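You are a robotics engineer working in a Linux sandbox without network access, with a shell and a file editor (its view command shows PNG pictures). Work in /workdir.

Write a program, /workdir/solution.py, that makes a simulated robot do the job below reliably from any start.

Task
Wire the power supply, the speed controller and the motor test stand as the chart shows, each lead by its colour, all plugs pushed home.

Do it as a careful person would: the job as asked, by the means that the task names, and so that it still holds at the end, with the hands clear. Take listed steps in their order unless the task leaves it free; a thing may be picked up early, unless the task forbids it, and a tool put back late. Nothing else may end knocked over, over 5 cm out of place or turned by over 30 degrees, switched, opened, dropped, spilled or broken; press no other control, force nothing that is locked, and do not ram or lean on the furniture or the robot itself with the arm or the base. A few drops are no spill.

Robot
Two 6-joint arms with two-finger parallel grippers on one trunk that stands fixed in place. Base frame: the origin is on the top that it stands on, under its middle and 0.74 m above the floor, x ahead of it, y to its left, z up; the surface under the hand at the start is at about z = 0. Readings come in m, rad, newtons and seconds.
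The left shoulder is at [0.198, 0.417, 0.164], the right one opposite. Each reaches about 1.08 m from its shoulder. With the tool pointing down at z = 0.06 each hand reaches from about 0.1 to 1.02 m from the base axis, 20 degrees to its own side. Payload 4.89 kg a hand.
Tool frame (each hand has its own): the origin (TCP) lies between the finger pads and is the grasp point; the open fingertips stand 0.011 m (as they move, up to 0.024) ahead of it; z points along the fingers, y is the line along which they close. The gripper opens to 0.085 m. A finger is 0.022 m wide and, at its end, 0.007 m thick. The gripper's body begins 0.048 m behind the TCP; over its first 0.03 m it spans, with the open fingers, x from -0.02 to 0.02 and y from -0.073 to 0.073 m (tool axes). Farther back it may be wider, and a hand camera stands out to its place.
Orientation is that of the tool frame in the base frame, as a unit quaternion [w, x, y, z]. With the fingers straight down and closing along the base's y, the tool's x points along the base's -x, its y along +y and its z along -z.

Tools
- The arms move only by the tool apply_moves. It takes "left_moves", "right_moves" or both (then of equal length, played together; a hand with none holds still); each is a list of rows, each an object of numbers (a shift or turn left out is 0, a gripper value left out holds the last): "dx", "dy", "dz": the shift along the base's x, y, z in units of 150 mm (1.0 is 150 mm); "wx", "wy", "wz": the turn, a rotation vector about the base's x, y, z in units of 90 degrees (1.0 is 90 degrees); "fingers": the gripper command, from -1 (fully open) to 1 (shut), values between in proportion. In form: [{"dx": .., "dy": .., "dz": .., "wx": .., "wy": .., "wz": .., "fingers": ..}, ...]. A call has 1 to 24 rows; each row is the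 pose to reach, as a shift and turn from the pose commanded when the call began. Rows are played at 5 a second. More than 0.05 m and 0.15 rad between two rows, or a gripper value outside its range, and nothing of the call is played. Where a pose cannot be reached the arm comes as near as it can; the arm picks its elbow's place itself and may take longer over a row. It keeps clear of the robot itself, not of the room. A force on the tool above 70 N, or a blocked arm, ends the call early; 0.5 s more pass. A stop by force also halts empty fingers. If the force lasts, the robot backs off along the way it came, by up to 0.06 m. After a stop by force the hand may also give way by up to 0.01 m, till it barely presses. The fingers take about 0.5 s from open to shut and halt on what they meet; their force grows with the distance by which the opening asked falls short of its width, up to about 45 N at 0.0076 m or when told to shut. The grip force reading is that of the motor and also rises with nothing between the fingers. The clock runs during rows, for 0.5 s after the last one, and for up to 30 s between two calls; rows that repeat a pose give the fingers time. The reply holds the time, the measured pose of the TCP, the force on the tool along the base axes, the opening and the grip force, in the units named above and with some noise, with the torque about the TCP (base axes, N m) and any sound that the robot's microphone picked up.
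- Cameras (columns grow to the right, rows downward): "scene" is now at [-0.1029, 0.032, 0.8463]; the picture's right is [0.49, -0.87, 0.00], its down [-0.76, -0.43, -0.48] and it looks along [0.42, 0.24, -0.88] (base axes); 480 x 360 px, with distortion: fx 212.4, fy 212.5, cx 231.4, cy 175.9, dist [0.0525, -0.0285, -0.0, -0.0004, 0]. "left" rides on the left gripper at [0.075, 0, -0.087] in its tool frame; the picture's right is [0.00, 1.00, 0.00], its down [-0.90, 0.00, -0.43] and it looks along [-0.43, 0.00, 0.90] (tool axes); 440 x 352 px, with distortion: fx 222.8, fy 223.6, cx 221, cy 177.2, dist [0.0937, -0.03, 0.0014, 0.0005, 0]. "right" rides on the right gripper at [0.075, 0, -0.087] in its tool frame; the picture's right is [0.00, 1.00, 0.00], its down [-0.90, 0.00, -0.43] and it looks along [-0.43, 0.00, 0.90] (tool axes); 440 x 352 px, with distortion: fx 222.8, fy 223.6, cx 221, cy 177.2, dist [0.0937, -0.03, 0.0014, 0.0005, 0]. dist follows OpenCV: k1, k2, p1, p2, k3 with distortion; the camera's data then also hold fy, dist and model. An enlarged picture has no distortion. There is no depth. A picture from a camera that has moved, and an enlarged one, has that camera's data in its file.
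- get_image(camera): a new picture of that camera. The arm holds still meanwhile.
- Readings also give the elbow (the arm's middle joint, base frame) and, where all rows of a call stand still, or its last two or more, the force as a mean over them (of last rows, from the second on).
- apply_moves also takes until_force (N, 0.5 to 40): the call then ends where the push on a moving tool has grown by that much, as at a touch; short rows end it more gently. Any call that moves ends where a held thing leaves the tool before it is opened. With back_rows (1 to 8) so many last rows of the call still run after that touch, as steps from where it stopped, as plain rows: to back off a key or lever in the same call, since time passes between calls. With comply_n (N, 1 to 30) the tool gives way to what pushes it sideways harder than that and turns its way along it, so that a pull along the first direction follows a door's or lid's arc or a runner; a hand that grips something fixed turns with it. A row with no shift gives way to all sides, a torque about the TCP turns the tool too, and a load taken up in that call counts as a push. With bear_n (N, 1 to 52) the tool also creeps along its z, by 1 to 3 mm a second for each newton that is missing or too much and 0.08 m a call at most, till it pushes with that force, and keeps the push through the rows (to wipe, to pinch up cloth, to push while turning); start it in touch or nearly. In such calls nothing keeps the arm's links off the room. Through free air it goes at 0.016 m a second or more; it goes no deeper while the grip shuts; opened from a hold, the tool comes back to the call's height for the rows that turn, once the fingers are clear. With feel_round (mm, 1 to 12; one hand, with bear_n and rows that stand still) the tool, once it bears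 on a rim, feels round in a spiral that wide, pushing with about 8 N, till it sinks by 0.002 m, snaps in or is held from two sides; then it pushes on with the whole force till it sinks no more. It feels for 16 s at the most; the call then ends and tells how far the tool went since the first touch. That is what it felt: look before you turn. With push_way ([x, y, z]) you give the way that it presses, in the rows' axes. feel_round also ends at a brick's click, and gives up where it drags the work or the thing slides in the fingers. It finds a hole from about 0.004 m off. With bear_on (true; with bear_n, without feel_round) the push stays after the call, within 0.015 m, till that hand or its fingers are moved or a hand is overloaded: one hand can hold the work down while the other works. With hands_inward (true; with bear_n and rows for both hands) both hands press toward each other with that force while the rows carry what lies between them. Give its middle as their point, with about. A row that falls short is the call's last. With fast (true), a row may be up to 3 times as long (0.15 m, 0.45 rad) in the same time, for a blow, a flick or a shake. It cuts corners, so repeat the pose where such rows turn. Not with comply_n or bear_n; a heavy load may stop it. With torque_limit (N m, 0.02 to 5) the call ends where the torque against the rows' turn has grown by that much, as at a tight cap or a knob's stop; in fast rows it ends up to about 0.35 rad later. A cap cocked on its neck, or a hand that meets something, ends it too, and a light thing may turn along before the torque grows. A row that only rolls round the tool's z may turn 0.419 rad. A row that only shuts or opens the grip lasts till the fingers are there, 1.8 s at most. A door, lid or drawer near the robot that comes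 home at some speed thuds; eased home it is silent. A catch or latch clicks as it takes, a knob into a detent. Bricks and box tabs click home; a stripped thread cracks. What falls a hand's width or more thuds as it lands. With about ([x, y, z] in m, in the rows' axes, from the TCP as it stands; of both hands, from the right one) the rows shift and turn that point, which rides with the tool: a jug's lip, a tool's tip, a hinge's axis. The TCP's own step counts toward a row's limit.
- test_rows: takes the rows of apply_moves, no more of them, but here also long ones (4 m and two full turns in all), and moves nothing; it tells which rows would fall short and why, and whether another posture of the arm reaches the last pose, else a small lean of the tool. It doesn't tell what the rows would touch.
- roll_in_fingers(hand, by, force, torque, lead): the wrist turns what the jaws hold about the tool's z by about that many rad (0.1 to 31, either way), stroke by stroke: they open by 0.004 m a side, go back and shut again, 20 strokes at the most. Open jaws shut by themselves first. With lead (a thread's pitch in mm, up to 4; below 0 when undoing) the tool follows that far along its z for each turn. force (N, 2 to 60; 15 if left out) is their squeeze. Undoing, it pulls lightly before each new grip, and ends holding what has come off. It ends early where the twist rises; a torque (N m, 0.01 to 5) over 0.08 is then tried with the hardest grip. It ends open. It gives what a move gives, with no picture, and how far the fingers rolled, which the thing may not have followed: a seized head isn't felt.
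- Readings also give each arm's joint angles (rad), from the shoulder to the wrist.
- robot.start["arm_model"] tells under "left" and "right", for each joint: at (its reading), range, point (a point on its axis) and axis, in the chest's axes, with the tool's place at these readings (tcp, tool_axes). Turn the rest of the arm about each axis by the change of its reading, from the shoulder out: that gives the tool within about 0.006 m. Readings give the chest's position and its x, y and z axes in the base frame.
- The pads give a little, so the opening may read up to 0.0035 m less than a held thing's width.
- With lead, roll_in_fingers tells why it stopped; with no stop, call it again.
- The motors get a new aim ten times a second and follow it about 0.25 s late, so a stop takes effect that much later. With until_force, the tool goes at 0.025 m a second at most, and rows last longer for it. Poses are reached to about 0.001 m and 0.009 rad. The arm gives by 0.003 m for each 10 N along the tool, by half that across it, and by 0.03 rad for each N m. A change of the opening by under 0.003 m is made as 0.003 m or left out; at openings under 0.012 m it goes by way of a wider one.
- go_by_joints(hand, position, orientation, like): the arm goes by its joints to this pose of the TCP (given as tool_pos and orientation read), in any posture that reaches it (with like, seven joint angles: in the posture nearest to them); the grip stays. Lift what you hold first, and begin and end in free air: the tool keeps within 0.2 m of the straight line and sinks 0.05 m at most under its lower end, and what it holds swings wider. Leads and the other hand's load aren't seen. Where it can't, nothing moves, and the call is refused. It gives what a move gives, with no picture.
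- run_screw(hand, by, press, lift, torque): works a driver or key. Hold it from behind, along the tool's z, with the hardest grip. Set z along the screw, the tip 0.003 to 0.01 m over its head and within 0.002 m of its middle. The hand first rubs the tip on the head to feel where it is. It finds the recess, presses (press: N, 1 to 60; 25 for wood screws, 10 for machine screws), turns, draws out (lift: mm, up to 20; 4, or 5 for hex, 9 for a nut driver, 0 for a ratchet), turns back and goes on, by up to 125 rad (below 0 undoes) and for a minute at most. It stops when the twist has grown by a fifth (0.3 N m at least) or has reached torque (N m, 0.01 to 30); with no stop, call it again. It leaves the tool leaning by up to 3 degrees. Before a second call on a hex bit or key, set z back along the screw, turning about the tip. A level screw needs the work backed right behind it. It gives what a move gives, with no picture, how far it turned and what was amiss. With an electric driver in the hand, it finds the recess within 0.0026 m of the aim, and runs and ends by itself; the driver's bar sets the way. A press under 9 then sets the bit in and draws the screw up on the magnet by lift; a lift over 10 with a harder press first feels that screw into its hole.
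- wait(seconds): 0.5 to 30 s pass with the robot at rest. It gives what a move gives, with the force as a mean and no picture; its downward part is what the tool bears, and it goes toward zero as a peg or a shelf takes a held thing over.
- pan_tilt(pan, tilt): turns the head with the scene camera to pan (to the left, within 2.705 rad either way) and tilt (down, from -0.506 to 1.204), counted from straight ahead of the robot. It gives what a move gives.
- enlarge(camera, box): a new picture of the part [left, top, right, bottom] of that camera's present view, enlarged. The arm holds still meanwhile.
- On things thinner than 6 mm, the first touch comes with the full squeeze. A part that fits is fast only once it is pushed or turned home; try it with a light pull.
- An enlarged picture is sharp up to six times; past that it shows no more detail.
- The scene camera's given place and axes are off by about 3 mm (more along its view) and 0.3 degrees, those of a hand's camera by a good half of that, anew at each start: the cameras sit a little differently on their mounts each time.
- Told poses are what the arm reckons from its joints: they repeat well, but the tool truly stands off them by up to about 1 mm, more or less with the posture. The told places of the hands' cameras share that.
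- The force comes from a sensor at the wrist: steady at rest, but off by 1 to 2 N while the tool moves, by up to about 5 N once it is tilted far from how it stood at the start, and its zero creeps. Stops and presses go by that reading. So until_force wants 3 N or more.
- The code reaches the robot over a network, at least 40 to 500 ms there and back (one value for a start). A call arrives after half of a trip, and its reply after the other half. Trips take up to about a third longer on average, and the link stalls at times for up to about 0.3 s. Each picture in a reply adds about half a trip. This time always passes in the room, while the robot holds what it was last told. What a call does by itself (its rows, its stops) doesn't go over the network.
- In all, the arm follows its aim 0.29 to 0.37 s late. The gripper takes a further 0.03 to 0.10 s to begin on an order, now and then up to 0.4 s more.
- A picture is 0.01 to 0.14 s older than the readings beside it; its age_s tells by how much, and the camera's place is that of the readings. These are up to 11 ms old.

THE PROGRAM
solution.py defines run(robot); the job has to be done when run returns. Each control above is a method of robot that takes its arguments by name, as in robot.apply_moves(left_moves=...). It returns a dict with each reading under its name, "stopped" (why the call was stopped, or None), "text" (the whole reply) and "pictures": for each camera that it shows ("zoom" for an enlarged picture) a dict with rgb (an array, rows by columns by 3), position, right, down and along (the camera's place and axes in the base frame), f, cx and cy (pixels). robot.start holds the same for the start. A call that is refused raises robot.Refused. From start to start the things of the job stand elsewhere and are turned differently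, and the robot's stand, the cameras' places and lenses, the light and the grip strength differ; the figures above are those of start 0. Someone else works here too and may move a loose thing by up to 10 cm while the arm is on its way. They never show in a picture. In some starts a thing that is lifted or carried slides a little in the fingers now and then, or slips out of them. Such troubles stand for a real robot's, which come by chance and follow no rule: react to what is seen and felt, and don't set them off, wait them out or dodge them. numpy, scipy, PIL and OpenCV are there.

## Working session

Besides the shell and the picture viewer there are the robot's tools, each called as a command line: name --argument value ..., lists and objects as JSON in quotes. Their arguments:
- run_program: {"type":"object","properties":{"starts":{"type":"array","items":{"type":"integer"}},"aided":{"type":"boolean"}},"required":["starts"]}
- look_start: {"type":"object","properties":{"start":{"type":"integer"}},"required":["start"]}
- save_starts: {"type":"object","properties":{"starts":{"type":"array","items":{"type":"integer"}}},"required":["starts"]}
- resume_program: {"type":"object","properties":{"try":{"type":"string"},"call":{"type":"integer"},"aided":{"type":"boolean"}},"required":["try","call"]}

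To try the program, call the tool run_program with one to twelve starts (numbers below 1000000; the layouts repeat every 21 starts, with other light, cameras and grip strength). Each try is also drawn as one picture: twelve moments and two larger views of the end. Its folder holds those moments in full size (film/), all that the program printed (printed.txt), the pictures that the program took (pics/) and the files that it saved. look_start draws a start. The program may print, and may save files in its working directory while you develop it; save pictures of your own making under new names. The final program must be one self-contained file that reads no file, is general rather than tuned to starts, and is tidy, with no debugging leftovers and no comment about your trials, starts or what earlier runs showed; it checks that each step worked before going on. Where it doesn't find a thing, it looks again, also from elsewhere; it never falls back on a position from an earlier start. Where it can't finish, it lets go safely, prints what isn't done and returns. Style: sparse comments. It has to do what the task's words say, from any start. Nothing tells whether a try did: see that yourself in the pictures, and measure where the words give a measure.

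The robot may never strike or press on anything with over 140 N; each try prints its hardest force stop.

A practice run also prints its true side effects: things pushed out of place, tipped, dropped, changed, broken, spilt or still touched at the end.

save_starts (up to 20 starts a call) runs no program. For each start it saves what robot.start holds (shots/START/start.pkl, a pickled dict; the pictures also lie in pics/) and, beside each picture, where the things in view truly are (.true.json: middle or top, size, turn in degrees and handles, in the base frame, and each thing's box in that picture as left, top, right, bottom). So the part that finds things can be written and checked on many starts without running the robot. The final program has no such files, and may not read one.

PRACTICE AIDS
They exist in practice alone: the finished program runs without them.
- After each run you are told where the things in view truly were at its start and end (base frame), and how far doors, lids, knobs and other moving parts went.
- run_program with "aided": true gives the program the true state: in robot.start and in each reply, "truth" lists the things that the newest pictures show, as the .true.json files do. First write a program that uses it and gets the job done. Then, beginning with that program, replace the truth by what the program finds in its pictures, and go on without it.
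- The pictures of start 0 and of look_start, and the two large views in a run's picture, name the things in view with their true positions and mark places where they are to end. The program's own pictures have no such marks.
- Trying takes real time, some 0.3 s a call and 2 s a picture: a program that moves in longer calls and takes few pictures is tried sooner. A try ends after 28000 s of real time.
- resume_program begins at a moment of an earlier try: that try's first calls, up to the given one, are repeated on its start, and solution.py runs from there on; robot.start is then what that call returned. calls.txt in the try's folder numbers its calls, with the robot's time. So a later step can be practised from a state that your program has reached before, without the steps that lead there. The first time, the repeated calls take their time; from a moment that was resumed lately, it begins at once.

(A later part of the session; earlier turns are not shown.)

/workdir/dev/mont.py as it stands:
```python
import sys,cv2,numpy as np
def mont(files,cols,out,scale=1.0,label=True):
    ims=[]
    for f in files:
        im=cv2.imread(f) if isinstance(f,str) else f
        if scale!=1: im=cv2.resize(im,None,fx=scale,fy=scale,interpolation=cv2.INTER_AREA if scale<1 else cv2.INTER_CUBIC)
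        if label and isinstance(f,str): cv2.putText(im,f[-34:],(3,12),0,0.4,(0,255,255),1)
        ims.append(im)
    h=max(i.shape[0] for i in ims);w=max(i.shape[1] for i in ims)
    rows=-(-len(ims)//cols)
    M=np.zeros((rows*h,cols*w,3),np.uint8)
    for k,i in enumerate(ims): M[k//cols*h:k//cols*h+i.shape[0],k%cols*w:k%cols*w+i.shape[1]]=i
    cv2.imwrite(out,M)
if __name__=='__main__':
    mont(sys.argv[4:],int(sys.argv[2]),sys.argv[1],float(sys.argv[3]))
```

View /workdir/dev/m1.png

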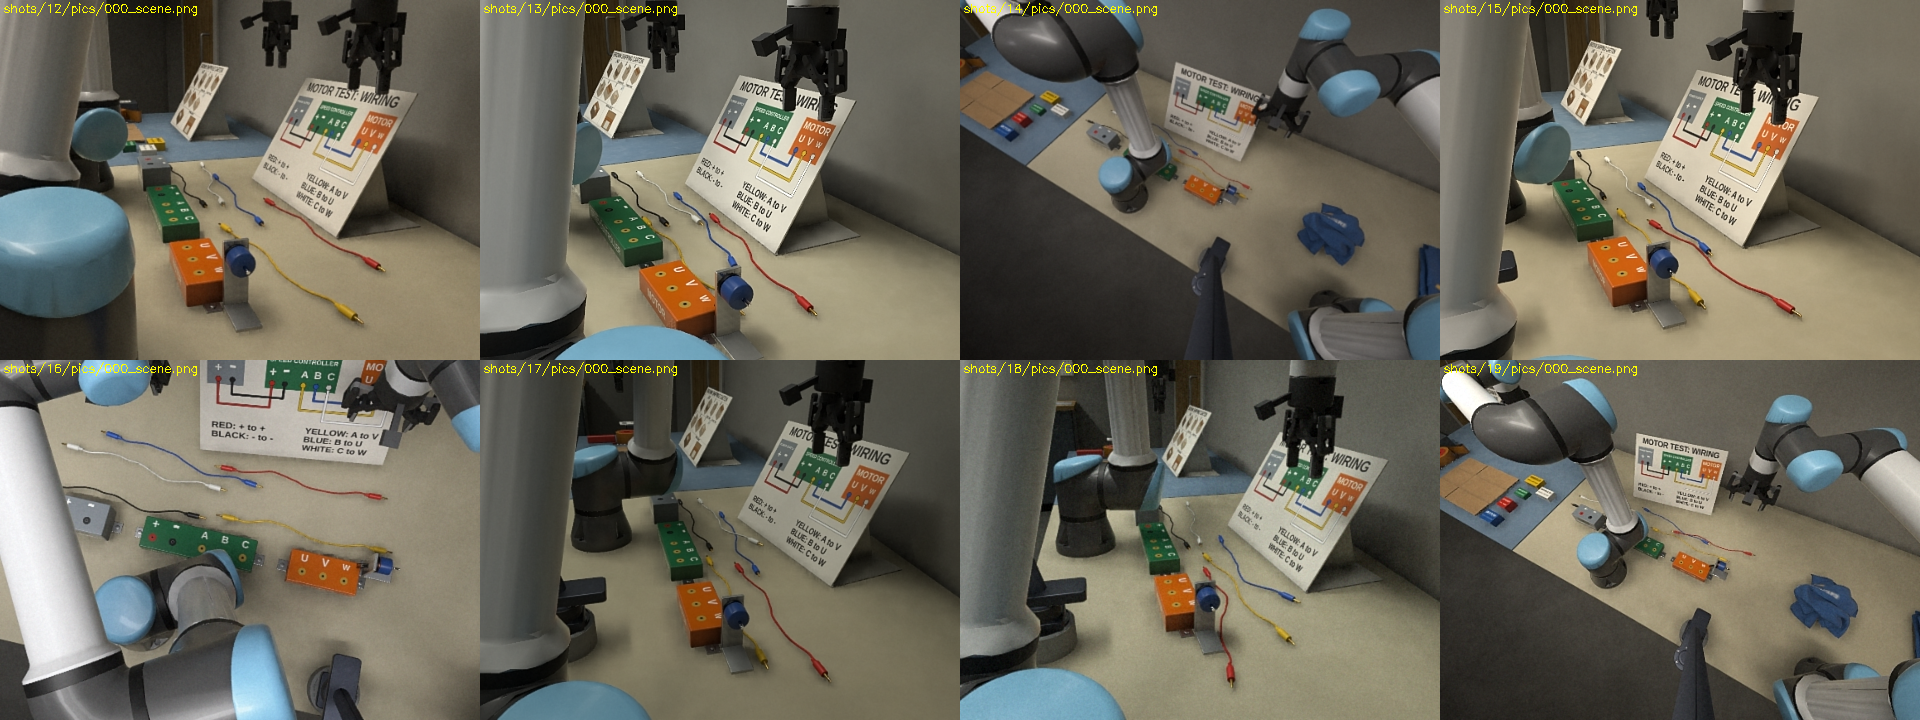

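View /workdir/dev/m2.png

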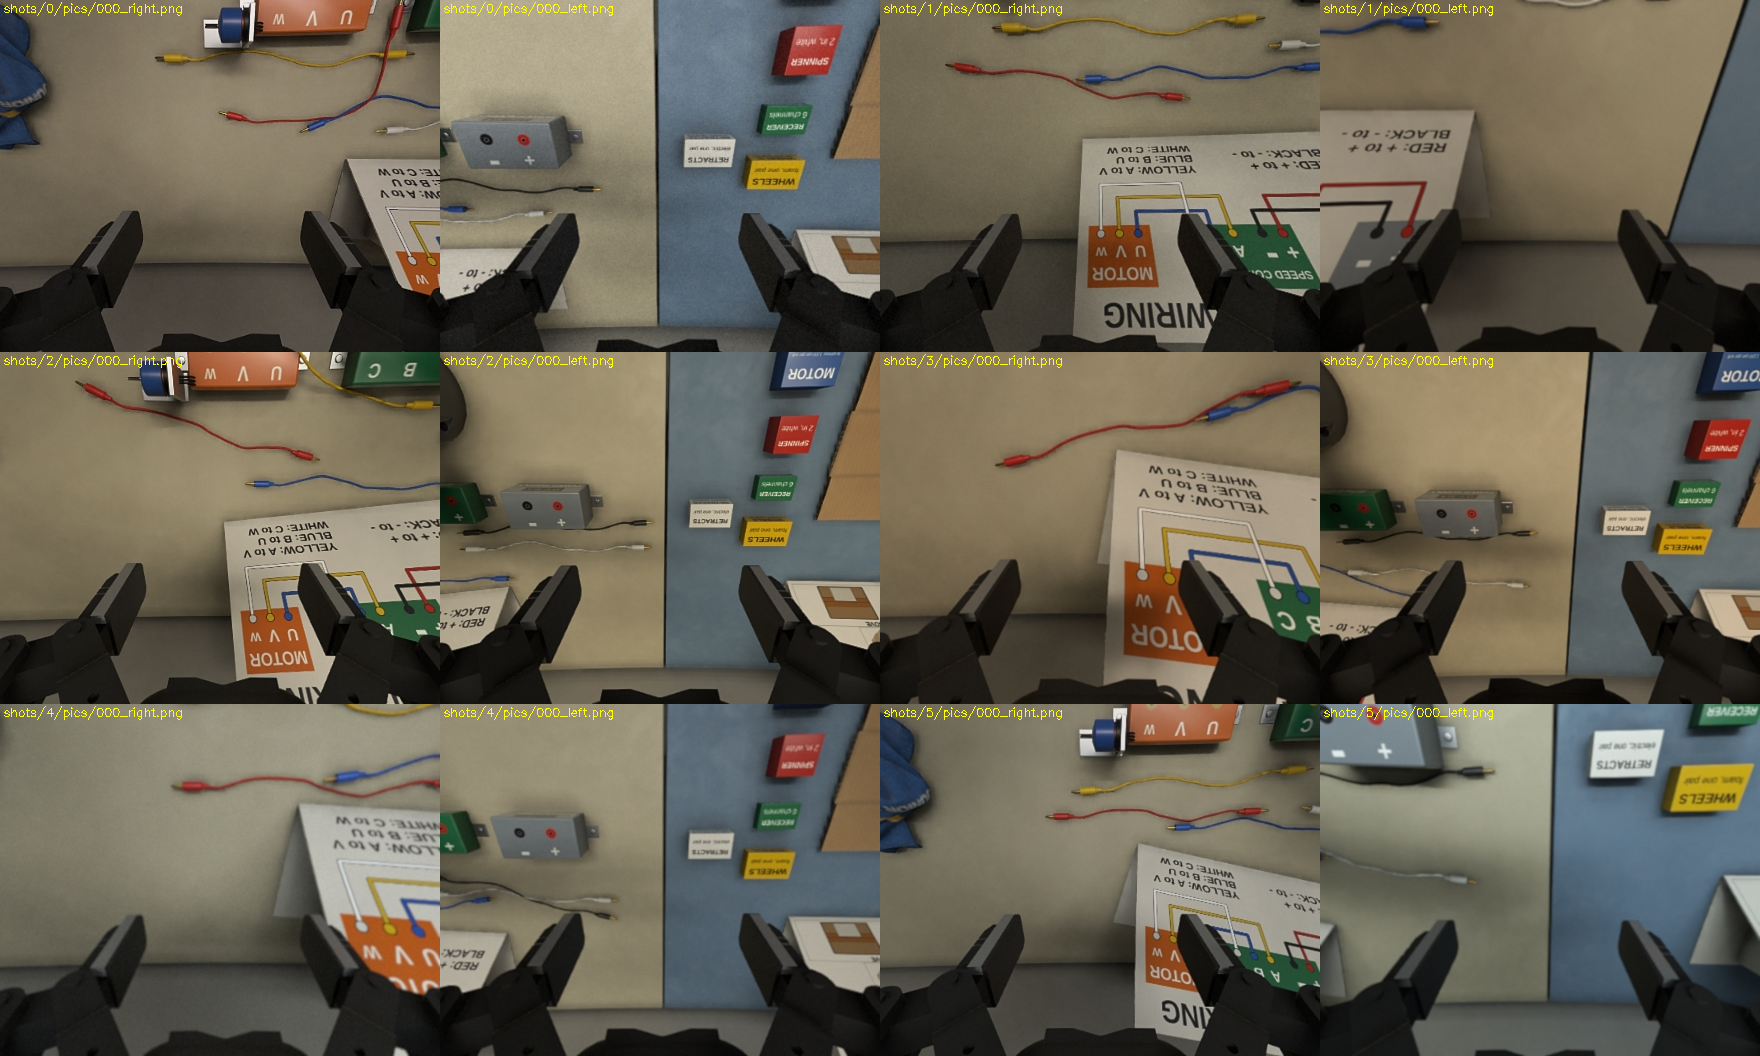

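save_starts --starts '[20,21,22,23,24,25,26,27,28,29,30,31,32,33,34,35,36,37,38,39]'

```text
shots/20: start.pkl, pics/000_scene.true.json, pics/000_right.true.json, pics/000_left.true.json
shots/21: start.pkl, pics/000_scene.true.json, pics/000_right.true.json, pics/000_left.true.json
shots/22: start.pkl, pics/000_scene.true.json, pics/000_right.true.json, pics/000_left.true.json
shots/23: start.pkl, pics/000_scene.true.json, pics/000_right.true.json, pics/000_left.true.json
shots/24: start.pkl, pics/000_scene.true.json, pics/000_right.true.json, pics/000_left.true.json
shots/25: start.pkl, pics/000_scene.true.json, pics/000_right.true.json, pics/000_left.true.json
shots/26: start.pkl, pics/000_scene.true.json, pics/000_right.true.json, pics/000_left.true.json
shots/27: start.pkl, pics/000_scene.true.json, pics/000_right.true.json, pics/000_left.true.json
shots/28: start.pkl, pics/000_scene.true.json, pics/000_right.true.json, pics/000_left.true.json
shots/29: start.pkl, pics/000_scene.true.json, pics/000_right.true.json, pics/000_left.true.json
shots/30: start.pkl, pics/000_scene.true.json, pics/000_right.true.json, pics/000_left.true.json
shots/31: start.pkl, pics/000_scene.true.json, pics/000_right.true.json, pics/000_left.true.json
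shots/32: start.pkl, pics/000_scene.true.json, pics/000_right.true.json, pics/000_left.true.json
shots/33: start.pkl, pics/000_scene.true.json, pics/000_right.true.json, pics/000_left.true.json
shots/34: start.pkl, pics/000_scene.true.json, pics/000_right.true.json, pics/000_left.true.json
shots/35: start.pkl, pics/000_scene.true.json, pics/000_right.true.json, pics/000_left.true.json
shots/36: start.pkl, pics/000_scene.true.json, pics/000_right.true.json, pics/000_left.true.json
shots/37: start.pkl, pics/000_scene.true.json, pics/000_right.true.json, pics/000_left.true.json
shots/38: start.pkl, pics/000_scene.true.json, pics/000_right.true.json, pics/000_left.true.json
shots/39: start.pkl, pics/000_scene.true.json, pics/000_right.true.json, pics/000_left.true.json
```

```bash
cd /workdir; cat > dev/lay.py <<'E'
import json,glob,cv2,numpy as np,pickle
from mont import mont
COL=dict(red=(0,0,255),black=(0,0,0),yellow=(0,200,230),blue=(255,80,0),white=(255,255,255))
ims=[]
names=set()
for i in range(21):
    T={}
    for f in glob.glob(f'../shots/{i}/pics/*.true.json'):
        for t in json.load(open(f))['things']:
            T[(t['name'],tuple(t['centre']))]=t; names.add(t['name'])
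    im=np.full((300,600,3),150,np.uint8)
    P=lambda p:(int((0.95-p[1])*450),int((0.65-p[0])*450))
    cv2.circle(im,P([0.06,0.42]),int(.075*450),(90,90,90),-1)
    s=''
    for t in T.values():
        c=t['name'].split()[0]
        if 'plug' in t['name']:
            cv2.circle(im,P(t['centre']),5,COL[c],-1); s+=f" {c[:3]}({t['centre'][0]:.2f},{t['centre'][1]:.2f},{t['centre'][2]*1000:.0f},{t['tilt']})"
        elif 'lead' in t['name']:
            cv2.polylines(im,[np.array([P(p) for p in t['corners']])],True,COL[c])
    cv2.putText(im,str(i),(5,20),0,.7,(0,0,0),2)
    print(i,s)
    ims.append(im)
mont(ims,3,'m1.png')
print(names)
E
cd dev; python3 lay.py; cd ..; python3 -c "
import pickle,json
for i in range(20,40):
    s=pickle.load(open(f'shots/{i}/start.pkl','rb'))
    p=s['pictures']
    print(i,s['left_tool_pos'],s['right_tool_pos'],s['chest position'],s.get('head pan, tilt'),p['scene']['position'],p['scene']['f'],p['left']['f'],p['left']['cx'],p['left']['dist'])
"
```

```text
0  red(0.25,0.29,9,86) red(0.39,0.06,6,90) bla(0.33,0.79,6,90) yel(0.30,0.31,6,90) yel(0.30,-0.04,6,90) blu(0.38,0.55,6,90) blu(0.41,0.21,6,90) whi(0.39,0.69,6,90) whi(0.41,0.34,6,90)
1  red(0.43,0.22,6,90) red(0.39,-0.13,6,90) bla(0.32,0.73,6,90) bla(0.31,0.38,6,90) yel(0.33,0.30,6,90) yel(0.34,-0.04,6,90) blu(0.39,0.42,6,90) blu(0.40,0.08,6,90) whi(0.36,0.72,6,90) whi(0.36,0.37,6,90)
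2  red(0.36,0.18,6,90) red(0.27,-0.16,6,90) bla(0.28,0.77,6,90) bla(0.30,0.42,6,90) yel(0.30,0.34,6,90) yel(0.13,0.07,8,75) blu(0.42,0.45,6,90) blu(0.41,0.10,6,90) whi(0.34,0.76,6,90) whi(0.34,0.41,6,90)
3  red(0.36,0.28,6,90) red(0.45,-0.05,6,90) bla(0.29,0.76,6,90) bla(0.31,0.42,6,90) blu(0.39,0.22,6,91) whi(0.42,0.75,6,90) whi(0.38,0.40,6,90)
4  red(0.41,0.33,6,90) red(0.41,-0.01,6,90) bla(0.43,0.79,6,90) bla(0.33,0.45,6,90) yel(0.33,0.33,6,90) yel(0.32,-0.02,6,90) blu(0.38,0.54,6,90) blu(0.41,0.19,6,90) whi(0.39,0.79,6,90) whi(0.37,0.45,6,90)
5  red(0.37,0.32,6,90) red(0.38,-0.03,6,90) bla(0.27,0.81,6,90) bla(0.30,0.47,6,90) yel(0.31,0.37,6,90) yel(0.34,0.02,6,90) blu(0.40,0.55,6,90) blu(0.40,0.20,6,90) whi(0.44,0.77,6,90) whi(0.37,0.42,6,90)
6  red(0.36,0.35,6,90) red(0.42,0.01,6,90) bla(0.32,0.82,6,90) bla(0.30,0.47,6,90) yel(0.32,0.36,6,90) yel(0.31,0.02,6,90) blu(0.40,0.61,6,90) blu(0.41,0.26,6,90) whi(0.43,0.82,6,90) whi(0.37,0.47,6,90)
7  red(0.37,0.16,6,90) red(0.38,-0.19,6,90) bla(0.32,0.63,6,90) bla(0.30,0.29,6,90) yel(0.30,0.11,6,90) yel(0.34,-0.24,6,90) blu(0.39,0.38,6,90) blu(0.42,0.03,6,90) whi(0.33,0.22,6,90)
8  red(0.43,-0.02,6,90) red(0.38,-0.37,6,90) bla(0.30,0.43,6,90) bla(0.30,0.09,6,90) yel(0.37,-0.04,6,90) blu(0.41,0.22,6,90) blu(0.41,-0.13,6,90) whi(0.36,0.33,6,90) whi(0.31,-0.01,6,90)
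9  red(0.46,0.33,6,90) red(0.41,-0.01,6,90) bla(0.43,0.63,6,90) bla(0.43,0.28,6,90) yel(0.33,0.22,6,90) yel(0.39,-0.12,6,90) blu(0.39,0.47,6,90) blu(0.41,0.12,6,90) whi(0.36,0.71,6,90) whi(0.39,0.37,6,90)
10  red(0.43,0.21,6,90) red(0.47,-0.14,6,90) bla(0.47,0.62,6,90) bla(0.33,0.31,6,90) yel(0.32,0.23,6,90) yel(0.32,-0.12,6,90) blu(0.44,0.45,6,90) blu(0.42,0.10,6,90) whi(0.35,0.66,6,90) whi(0.36,0.31,6,90)
11  red(0.35,0.09,6,90) red(0.30,-0.26,6,90) bla(0.24,0.66,6,90) bla(0.32,0.32,6,90) yel(0.33,0.25,6,90) yel(0.33,-0.10,6,90) blu(0.40,0.38,6,90) blu(0.39,0.04,6,90) whi(0.38,0.58,6,90) whi(0.39,0.24,6,90)
12  red(0.46,0.17,6,90) red(0.52,-0.17,6,90) bla(0.32,0.19,6,90) yel(0.33,0.05,6,90) yel(0.41,-0.29,6,90) blu(0.40,0.41,6,90) blu(0.40,0.06,6,90) whi(0.36,0.19,6,90)
13  red(0.43,0.23,6,90) red(0.40,-0.12,6,90) bla(0.32,0.60,6,90) bla(0.33,0.25,6,90) yel(0.29,0.27,6,90) blu(0.41,0.38,6,90) blu(0.36,0.04,6,90) whi(0.38,0.58,6,90) whi(0.39,0.23,6,90)
14  red(0.36,0.35,6,90) red(0.35,0.01,6,90) bla(0.28,0.85,6,90) bla(0.33,0.50,6,90) yel(0.31,0.35,6,90) yel(0.30,0.01,6,90) blu(0.44,0.63,6,90) blu(0.39,0.28,6,90) whi(0.40,0.78,6,90)
15  red(0.36,0.23,6,90) red(0.43,-0.12,6,90) bla(0.33,0.76,6,90) bla(0.30,0.41,6,90) yel(0.31,0.30,6,90) yel(0.32,-0.05,6,90) blu(0.41,0.44,6,90) blu(0.40,0.09,6,90) whi(0.39,0.67,6,90) whi(0.39,0.32,6,90)
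16  red(0.42,0.33,6,90) red(0.43,-0.02,6,90) bla(0.30,0.71,6,90) bla(0.30,0.37,6,90) yel(0.31,0.29,6,90) yel(0.32,-0.05,6,90) blu(0.44,0.60,6,90) blu(0.40,0.26,6,90) whi(0.40,0.68,6,90) whi(0.38,0.33,6,90)
17  red(0.35,0.18,6,90) red(0.38,-0.16,6,90) bla(0.30,0.65,6,90) bla(0.32,0.30,6,90) yel(0.30,0.23,6,90) yel(0.30,-0.12,6,90) blu(0.40,0.51,6,90) blu(0.39,0.16,6,90) whi(0.36,0.64,6,90) whi(0.43,0.30,6,89)
18  red(0.33,0.20,6,90) red(0.28,-0.15,6,90) bla(0.29,0.70,6,90) bla(0.32,0.35,6,90) yel(0.35,0.27,6,90) yel(0.40,-0.07,6,90) blu(0.41,0.38,6,90) blu(0.46,0.05,6,90) whi(0.39,0.71,6,90) whi(0.35,0.36,6,90)
19  red(0.37,0.26,6,88) red(0.41,-0.09,6,90) bla(0.27,0.79,6,90) yel(0.33,0.35,6,90) yel(0.34,0.00,6,90) blu(0.38,0.10,6,90) whi(0.33,0.79,6,90)
20  red(0.37,0.35,6,90) red(0.38,0.00,6,90) bla(0.43,0.82,6,90) bla(0.32,0.50,6,90) yel(0.32,0.37,6,90) yel(0.31,0.02,6,90) blu(0.43,0.62,6,90) blu(0.41,0.28,6,90) whi(0.35,0.79,6,90) whi(0.37,0.44,6,90)
{'red banana plug', 'blue test lead', 'wheel box', 'black banana plug', 'white banana plug', 'black test lead', 'retract box', 'spinner box', 'yellow banana plug', 'red test lead', 'yellow test lead', 'white test lead', 'receiver box', 'blue banana plug', 'wiring chart'}
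20 [0.2072, 0.92, 0.3303] [0.4752, 0.0102, 0.2714] [-0.0, -0.0001, 0.1641] [0.515, 1.061] [-0.1027  0.0323  0.8467] 256.9 222.8 221.0 [ 0.0937 -0.03    0.0014  0.0005  0.    ]
21 [0.2064, 0.9253, 0.3569] [0.475, 0.0087, 0.3318] [0.0001, 0.0001, 0.1639] [0.77, 0.901] [-0.1059  0.0526  0.858 ] 211.9 222.8 221.0 [ 0.0937 -0.03    0.0014  0.0005  0.    ]
22 [0.3985, 0.4512, 0.3459] [0.4736, 0.0267, 0.2596] [-0.0, 0.0001, 0.1638] None [0.0408 0.2102 1.1223] 488.5 222.8 221.0 [ 0.0937 -0.03    0.0014  0.0005  0.    ]
23 [0.2081, 0.9123, 0.2953] [0.4747, 0.0129, 0.2733] [-0.0001, 0.0, 0.1641] None [-0.028  -0.2676  0.9515] 485.4 222.8 221.0 [ 0.0937 -0.03    0.0014  0.0005  0.    ]
24 [0.4118, 0.4869, 0.2668] [0.4747, 0.0118, 0.2805] [0.0002, 0.0001, 0.1639] None [-0.029   0.2296  1.1066] 487.0 222.8 221.0 [ 0.0937 -0.03    0.0014  0.0005  0.    ]
25 [0.3942, 0.4993, 0.2801] [0.4732, 0.0447, 0.2885] [-0.0001, 0.0, 0.164] None [-0.0196  1.0979  0.7682] 479.9 222.8 221.0 [ 0.0937 -0.03    0.0014  0.0005  0.    ]
26 [0.3498, 0.8984, 0.3315] [0.4743, 0.0233, 0.284] [0.0, 0.0, 0.1638] None [0.0286 1.7047 0.4332] 488.5 222.8 221.0 [ 0.0937 -0.03    0.0014  0.0005  0.    ]
27 [0.2079, 0.9132, 0.2701] [0.4693, 0.0701, 0.2573] [0.0001, -0.0, 0.1641] [0.525, 1.086] [-0.1046  0.0321  0.845 ] 253.6 222.8 221.0 [ 0.0937 -0.03    0.0014  0.0005  0.    ]
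28 [0.3915, 0.4995, 0.3574] [0.4745, 0.019, 0.3296] [-0.0001, 0.0001, 0.1639] None [-0.0367 -0.6822  0.4573] 437.4 222.8 221.0 [ 0.0937 -0.03    0.0014  0.0005  0.    ]
29 [0.6258, 0.356, 0.3292] [0.5137, -0.2251, 0.3081] [0.0002, 0.0001, 0.1641] [0.005, 1.065] [-9.440e-02  3.000e-04  8.464e-01] 208.0 222.8 221.0 [ 0.0937 -0.03    0.0014  0.0005  0.    ]
30 [0.2833, 0.7622, 0.2773] [0.4651, 0.0936, 0.2686] [-0.0001, 0.0, 0.1641] [0.449, 1.082] [-0.102   0.0279  0.8453] 223.0 222.8 221.0 [ 0.0937 -0.03    0.0014  0.0005  0.    ]
31 [0.3542, 0.4957, 0.3431] [0.3847, 0.0549, 0.3439] [0.0001, 0.0001, 0.164] None [ 0.1802 -0.5589  0.6862] 488.3 222.8 221.0 [ 0.0937 -0.03    0.0014  0.0005  0.    ]
32 [0.3397, 0.5084, 0.2525] [0.4744, 0.0042, 0.3422] [0.0, -0.0002, 0.1639] None [-0.3738 -0.4086  0.6422] 483.7 222.8 221.0 [ 0.0937 -0.03    0.0014  0.0005  0.    ]
33 [0.4592, 0.4567, 0.2503] [0.5589, -0.0491, 0.3487] [-0.0, 0.0002, 0.1641] None [-0.0146 -0.7074  0.5379] 474.1 222.8 221.0 [ 0.0937 -0.03    0.0014  0.0005  0.    ]
34 [0.447, 0.6001, 0.3112] [0.3833, 0.0627, 0.3504] [0.0, -0.0001, 0.1641] None [ 0.0118 -0.6174  0.4149] 488.5 222.8 221.0 [ 0.0937 -0.03    0.0014  0.0005  0.    ]
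35 [0.3509, 0.8942, 0.3554] [0.4735, 0.0354, 0.2532] [0.0, 0.0, 0.1639] [0.585, 1.08] [-0.1063  0.0356  0.8454] 201.9 222.8 221.0 [ 0.0937 -0.03    0.0014  0.0005  0.    ]
36 [0.1405, 0.787, 0.3448] [0.3867, 0.0345, 0.3335] [-0.0, -0.0, 0.164] None [-0.0416 -0.5984  0.4432] 488.5 222.8 221.0 [ 0.0937 -0.03    0.0014  0.0005  0.    ]
37 [0.4398, 0.4756, 0.2728] [0.3859, 0.0374, 0.3162] [0.0, -0.0001, 0.1639] None [0.017  0.1757 1.0548] 488.5 222.8 221.0 [ 0.0937 -0.03    0.0014  0.0005  0.    ]
38 [0.379, 0.468, 0.2713] [0.4749, 0.0076, 0.283] [0.0, 0.0002, 0.164] None [ 0.0417 -0.0105  1.065 ] 462.8 222.8 221.0 [ 0.0937 -0.03    0.0014  0.0005  0.    ]
39 [0.3012, 0.7749, 0.3075] [0.3851, 0.0496, 0.3286] [-0.0, 0.0001, 0.1638] [0.728, 1.047] [-0.1102  0.0444  0.8476] 203.0 222.8 221.0 [ 0.0937 -0.03    0.0014  0.0005  0.    ]
```

View /workdir/dev/m1.png

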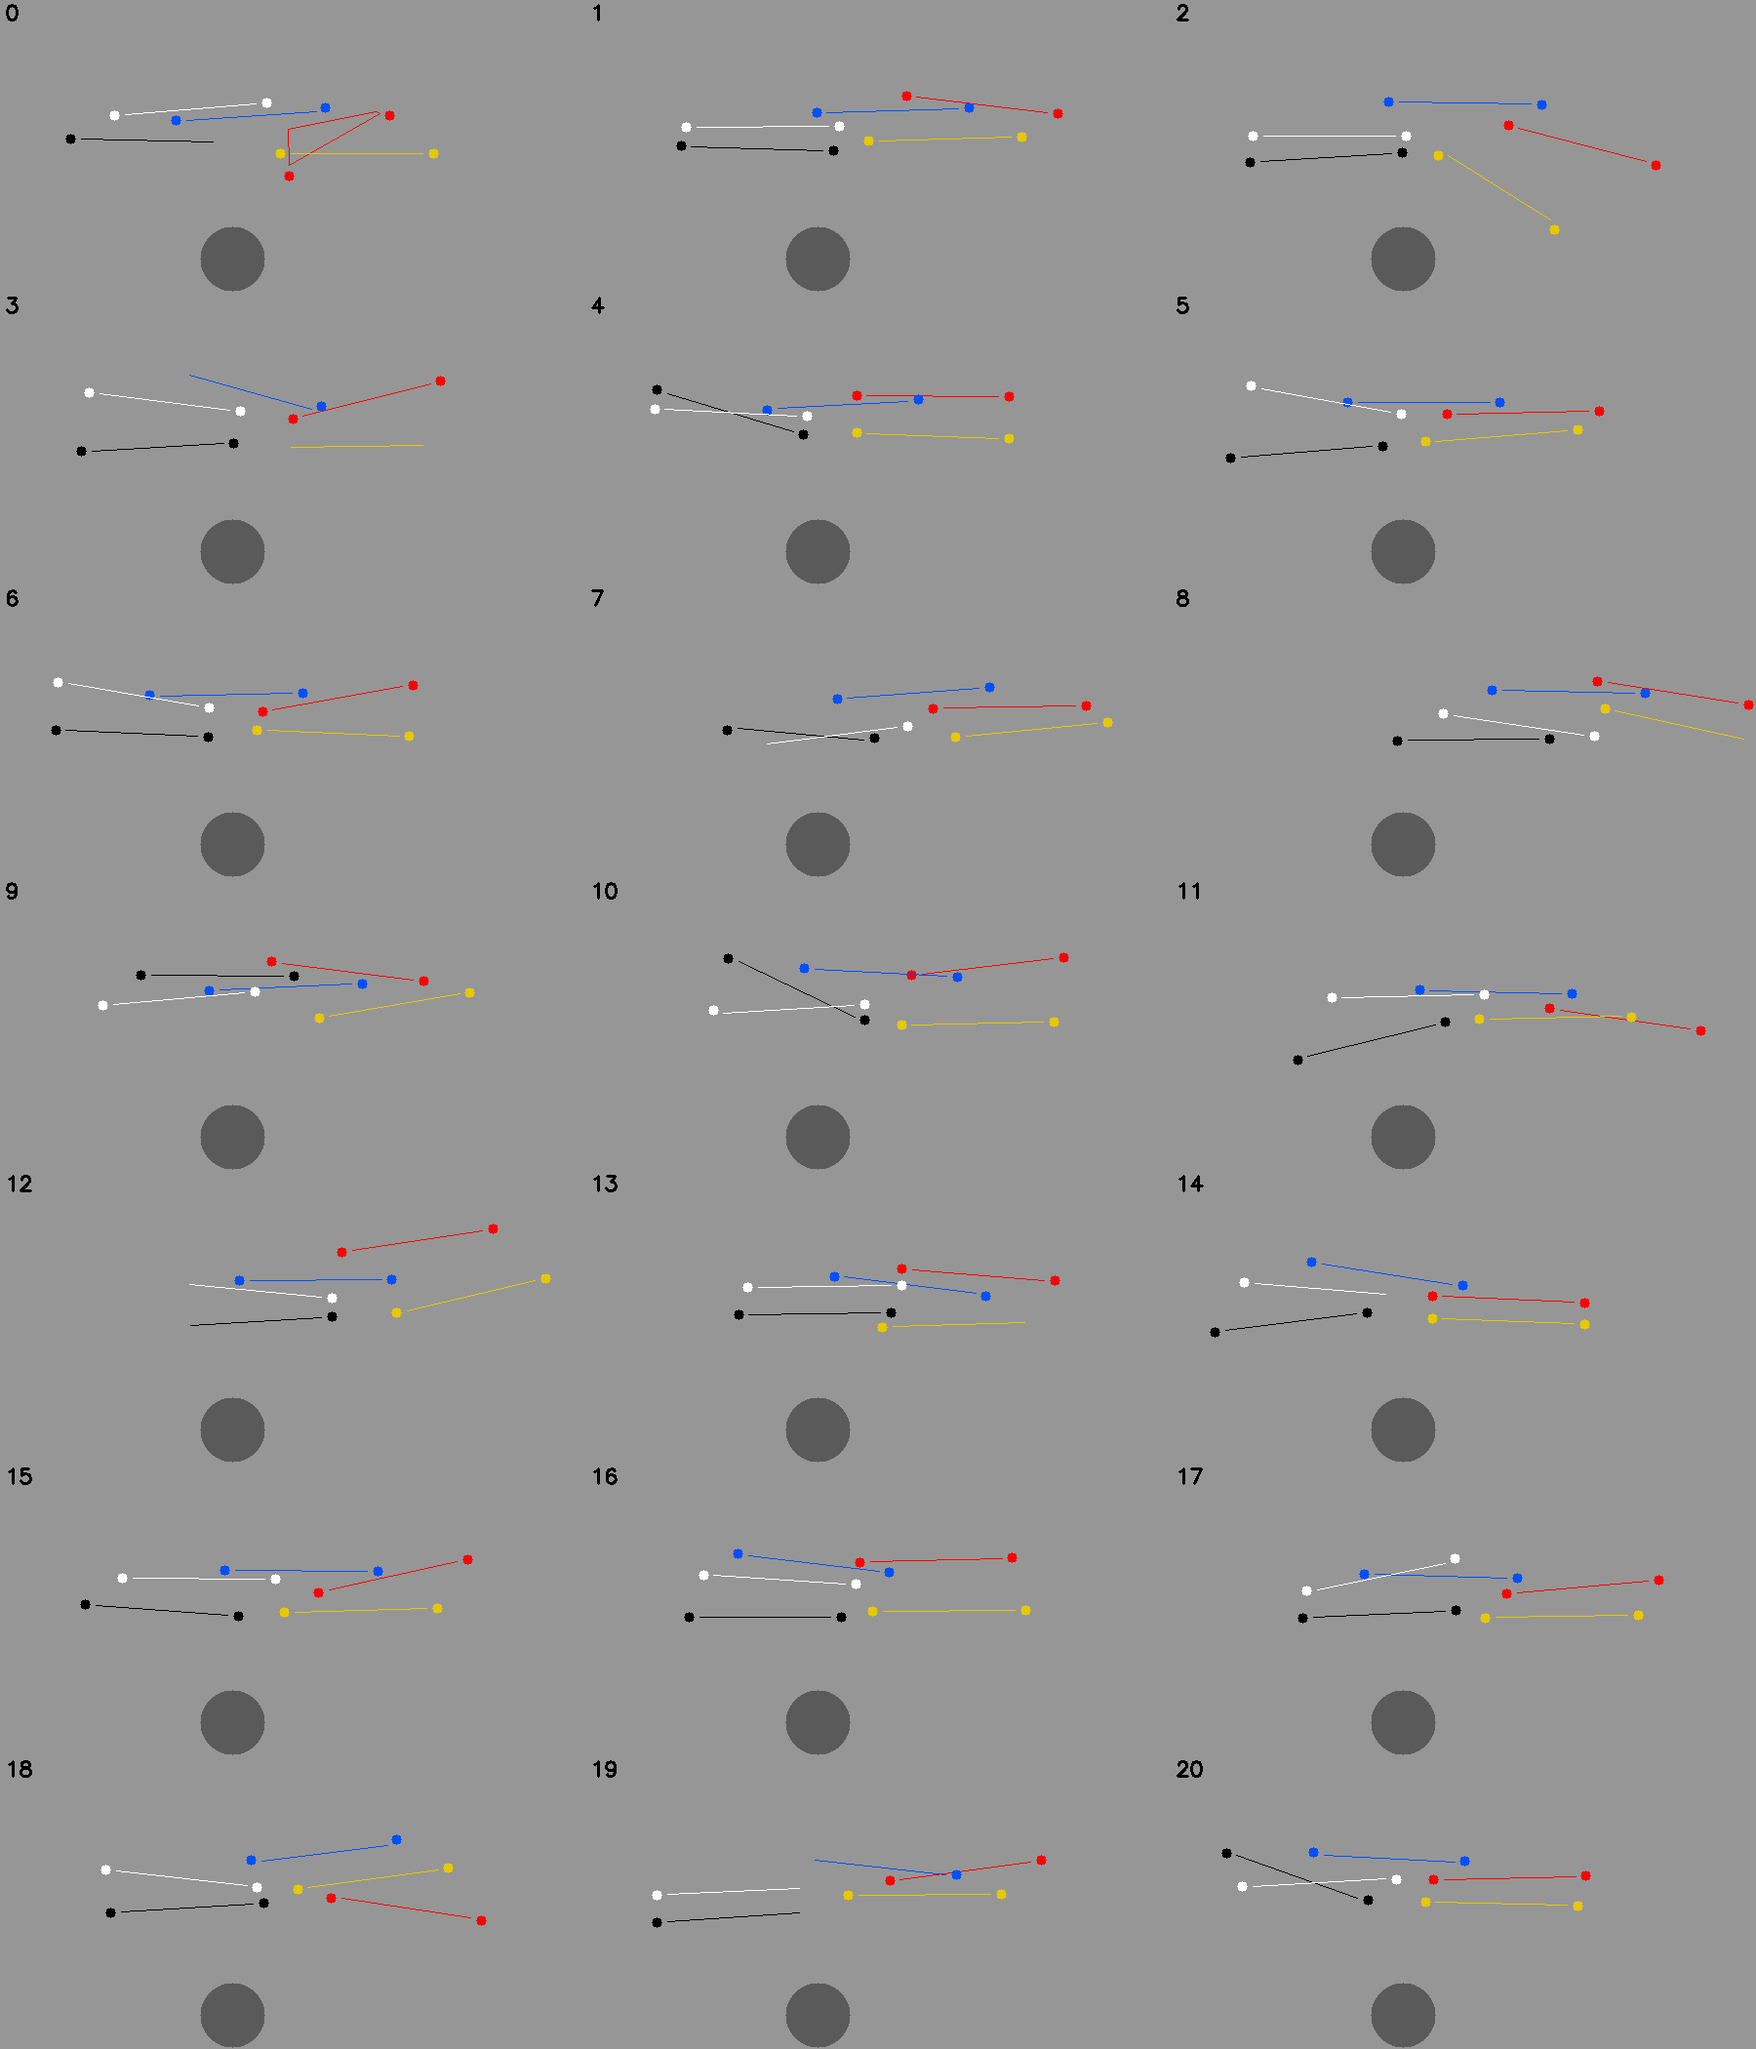

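```bash
cd /workdir; cat > dev/base0.py <<'E'
import time, pickle
import numpy as np, cv2
from scipy.spatial.transform import Rotation as Rot
def qR(q): return Rot.from_quat([q[1],q[2],q[3],q[0]]).as_matrix()
def frame(z,x):
    z=np.array(z,float);z/=np.linalg.norm(z);x=np.array(x,float);x=x-z*(x@z);x/=np.linalg.norm(x)
    return np.column_stack([x,np.cross(z,x),z])
CAM=np.array([.075,0,-.087])
def lookdown(c,yaw=0,lean=0):
    R=Rot.from_euler('z',yaw).as_matrix()@Rot.from_euler('y',np.radians(25.6)-lean).as_matrix()@np.diag([-1.,1,-1])
    return np.array(c)-R@CAM,R
class H:
    def __init__(s,robot):
        s.r=robot;s.last=robot.start;s.cmd={h:s.pose(h) for h in('left','right')}
    def pose(s,h): return np.array(s.last[h+'_tool_pos']),qR(s.last[h+'_orientation'])
    def go(s,h,p,R=None,step=.04,f=None,hold=0,**kw):
        p0,R0=s.cmd[h];R=R0 if R is None else R;p=np.array(p,float)
        w=Rot.from_matrix(R@R0.T).as_rotvec();d=p-p0
        n=int(max(1,np.ceil(np.linalg.norm(d)/step),np.ceil(np.linalg.norm(w)/.13)))
        ts=list(np.arange(1,n+1)/n)+[1]*hold;t0=0
        while ts:
            part,ts=ts[:24],ts[24:]
            rows=[dict(zip(('dx','dy','dz','wx','wy','wz'),map(float,np.r_[d*(t-t0)/.15,w*(t-t0)/(np.pi/2)]))) for t in part]
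            if f is not None:
                for r in rows:r['fingers']=f
            t=time.time();s.last=s.r.apply_moves(**{h+'_moves':rows},**kw);t0=part[-1]
            if s.last['stopped']:
                print('STOP',s.last['stopped']);s.cmd[h]=s.pose(h);break
        else: s.cmd[h]=(p,R)
        q,Q=s.pose(h)
        print(h,'t=%.1f'%s.last['clock'],'real %.1f'%(time.time()-t),'at',q.round(4),'err',((q-p)*1000).round(1),np.degrees(Rot.from_matrix(Q@R.T).as_rotvec()).round(2),'F',s.last[h+'_wrist_force'],'w',s.last[h+'_gripper_width'],s.last[h+'_grasp_force'],list(s.last['pictures']))
        return s.last
E
cat dev/base0.py > solution.py; cat >> solution.py <<'E'
def run(robot):
    h=H(robot)
    print([m for m in dir(robot) if not m.startswith('_')])
    h.go('left',[0.3,0.8,0.4])
    print(h.last['text'])
    h.go('right',*lookdown([0.3,0.1,0.45]))
    t=time.time();r=robot.get_image(camera='right');print(time.time()-t,r['text'],list(r))
    h.go('right',*lookdown([0.24,0.1,0.22]))
    r=robot.get_image(camera='right')
    t=time.time();r=robot.enlarge(camera='right',box=[147,118,293,234]);print(time.time()-t,r['text'],{k:(v if k!='rgb' else v.shape) for k,v in r['pictures']['zoom'].items()})
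    h.go('right',*lookdown([0.24,0.35,0.22]))
    r=robot.get_image(camera='right')
    r=robot.enlarge(camera='right',box=[110,88,330,264])
    h.go('right',*lookdown([0.33,0.33,0.2]))
    r=robot.enlarge(camera='right',box=[147,118,293,234])
    h.go('right',[0.4,0,0.35])
    h.go('left',*lookdown([0.3,0.65,0.45]))
    r=robot.get_image(camera='left')
    h.go('left',*lookdown([0.24,0.65,0.22]))
    r=robot.get_image(camera='left')
    r=robot.enlarge(camera='left',box=[147,118,293,234])
    r=robot.enlarge(camera='scene',box=[100,100,340,280])
    print(robot.test_rows(left_moves=[dict(dy=-1.5)])['text'])
E
```

```text
(no output)
```

run_program --starts '[1]' --aided true

```text
start 1: the program ran to its end; ended at 16 s after 19 calls; force stops 0; side effects: none; picture: runs/004_start1/film.png
truly, at the start (base frame, m): red test lead middle [0.412, 0.046, 0.003]; red banana plug middle [0.432, 0.218, 0.006], turned -6.0 degrees; red banana plug middle [0.391, -0.127, 0.006], turned -4.0 degrees; black test lead middle [0.311, 0.558, 0.003]; black banana plug middle [0.317, 0.732, 0.006], turned 0.0 degrees; black banana plug middle [0.307, 0.384, 0.006], turned 1.0 degrees; yellow test lead middle [0.333, 0.13, 0.003]; yellow banana plug middle [0.329, 0.304, 0.006], turned 2.0 degrees; yellow banana plug middle [0.337, -0.044, 0.006], turned 177.0 degrees; blue test lead middle [0.398, 0.249, 0.003]; blue banana plug middle [0.393, 0.423, 0.006], turned 3.0 degrees; blue banana plug middle [0.404, 0.076, 0.006], turned 4.0 degrees; white test lead middle [0.361, 0.545, 0.003]; white banana plug middle [0.361, 0.719, 0.006], turned 2.0 degrees; white banana plug middle [0.363, 0.371, 0.006], turned 3.0 degrees; wiring chart middle [0.596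, 0.27, 0.133], turned -89.0 degrees
truly, at the end (base frame, m): red test lead middle [0.412, 0.046, 0.003]; red banana plug middle [0.432, 0.218, 0.006], turned -6.0 degrees; red banana plug middle [0.391, -0.127, 0.006], turned -4.0 degrees; black test lead middle [0.311, 0.558, 0.003]; black banana plug middle [0.317, 0.732, 0.006], turned 0.0 degrees; black banana plug middle [0.307, 0.384, 0.006], turned 1.0 degrees; yellow test lead middle [0.333, 0.13, 0.003]; yellow banana plug middle [0.329, 0.304, 0.006], turned 2.0 degrees; yellow banana plug middle [0.337, -0.044, 0.006], turned 177.0 degrees; blue test lead middle [0.398, 0.249, 0.003]; blue banana plug middle [0.393, 0.423, 0.006], turned 3.0 degrees; blue banana plug middle [0.404, 0.076, 0.006], turned 4.0 degrees; white test lead middle [0.361, 0.545, 0.003]; white banana plug middle [0.361, 0.719, 0.006], turned 2.0 degrees; white banana plug middle [0.363, 0.371, 0.006], turned 3.0 degrees
['Refused', 'start']
left t=2.6 real 4.0 at [0.2991 0.8007 0.4007] err [-0.9  0.7  0.7] [ 0.   -0.11  0.  ] F [0.4, 0.3, 0.3] w 0.0852 0.1 []
clock: 2.6
left_tool_pos: [0.2991, 0.8007, 0.4007]
left_orientation: [0.001, 0.0, 1.0, 0.0]
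left_wrist_force: [0.4, 0.3, 0.3]
left_wrist_torque: [-0.04, 0.04, -0.01]
left_gripper_width: 0.0852
left_grasp_force: 0.1
left_joint angles: [-1.312, -0.138, 0.0, 1.562, 1.422, 1.569, -1.312]
left_elbow: [0.052, 0.3621, 0.585]
right_tool_pos: [0.4653, 0.0916, 0.3256]
right_orientation: [0.0, -0.002, 1.0, 0.0]
right_wrist_force: [0.0, 0.1, 0.0]
right_wrist_torque: [-0.01, 0.0, 0.0]
right_gripper_width: 0.0852
right_grasp_force: 0.0
right_joint angles: [0.695, 0.353, 0.0, 1.206, 1.559, 1.571, 0.691]
right_elbow: [0.168, -0.3209, 0.5629]
left joints allow a turn about the tool's z of: [1.745, -4.363]
chest position: [0.0, -0.0, 0.1641]
chest axes: [[1.0, 0.0001, 0.0], [-0.0001, 1.0, 0.0], [0.0, 0.0, 1.0]]
right t=4.0 real 2.0 at [0.33   0.1    0.3394] err [-0.   0.   0.3] [ 0.03 -0.42  0.11] F [-0.5, 0.3, 0.8] w 0.0852 0.1 []
0.7633647918701172 taken ['stopped', 'text', 'taken', 'truth', 'pictures']
right t=5.9 real 3.3 at [0.2694 0.0998 0.1085] err [-0.6 -0.2 -0.6] [-0.09 -0.06  0.14] F [-0.8, 0.2, 0.8] w 0.0852 0.0 []
0.5586879253387451 3.04 times; it has an f, cx and cy of its own {'position': array([0.239 , 0.0994, 0.2192]), 'right': array([5.e-04, 1.e+00, 3.e-04]), 'down': array([ 1.e+00, -5.e-04,  2.e-03]), 'along': array([ 2.e-03,  3.e-04, -1.e+00]), 'f': 677.9, 'cx': 222.9, 'cy': 179.0, 'age_s': 0.051, 'rgb': (351, 440, 3)}
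right t=7.9 real 4.4 at [0.2696 0.2851 0.1092] err [ -0.4 -64.9   0.1] [-0.09 -0.31  0.14] F [-0.1, 0.0, 0.4] w 0.0852 0.0 []
right t=9.3 real 2.1 at [0.3599 0.2643 0.0895] err [ -0.1 -65.7   0.4] [ 0.   -0.06  0.  ] F [-0.9, 0.3, 0.9] w 0.0852 0.0 []
right t=12.2 real 4.2 at [ 0.3993 -0.0656  0.3504] err [ -0.7 -65.6   0.4] [ 0.11 -0.06 -0.03] F [-0.8, 0.2, 0.8] w 0.0852 0.1 []
left t=13.9 real 2.9 at [0.3299 0.6495 0.3393] err [-0.1 -0.5  0.2] [ 0.31  0.05 -0.19] F [0.7, 0.5, -0.5] w 0.0852 0.1 []
left t=15.9 real 2.7 at [0.2694 0.6502 0.1095] err [-0.6  0.2  0.4] [ 0.11  0.05 -0.03] F [0.2, 0.8, -0.1] w 0.0852 0.0 []
every row is in reach
```

```bash
cd /workdir; ls runs/004_start1 runs/004_start1/pics; cat runs/004_start1/calls.txt | cut -c1-400; python3 dev/mont.py dev/m1.png 3 1.3 $(ls runs/004_start1/pics/*.png | tail -9)
```

```text
runs/004_start1:
calls.txt
film
film.png
pics
printed.txt
solution.py

runs/004_start1/pics:
000_left.json
000_left.png
000_right.json
000_right.png
000_scene.json
000_scene.png
003_right.json
003_right.png
006_right.json
006_right.png
007_zoom.json
007_zoom.png
009_right.json
009_right.png
010_zoom.json
010_zoom.png
012_zoom.json
012_zoom.png
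016_left.json
016_left.png
018_left.json
018_left.png
019_zoom.json
019_zoom.png
020_zoom.json
020_zoom.png
1 2.6 s apply_moves
2 4.0 s apply_moves
3 4.1 s get_image
4 5.9 s apply_moves
5 6.0 s get_image
6 6.1 s enlarge
7 7.9 s apply_moves
8 8.0 s get_image
9 8.1 s enlarge
10 9.3 s apply_moves
11 9.4 s enlarge
12 12.2 s apply_moves
13 13.9 s apply_moves
14 14.0 s get_image
15 15.9 s apply_moves
16 15.9 s get_image
17 16.0 s enlarge
18 16.1 s enlarge
19 16.2 s test_rows
```

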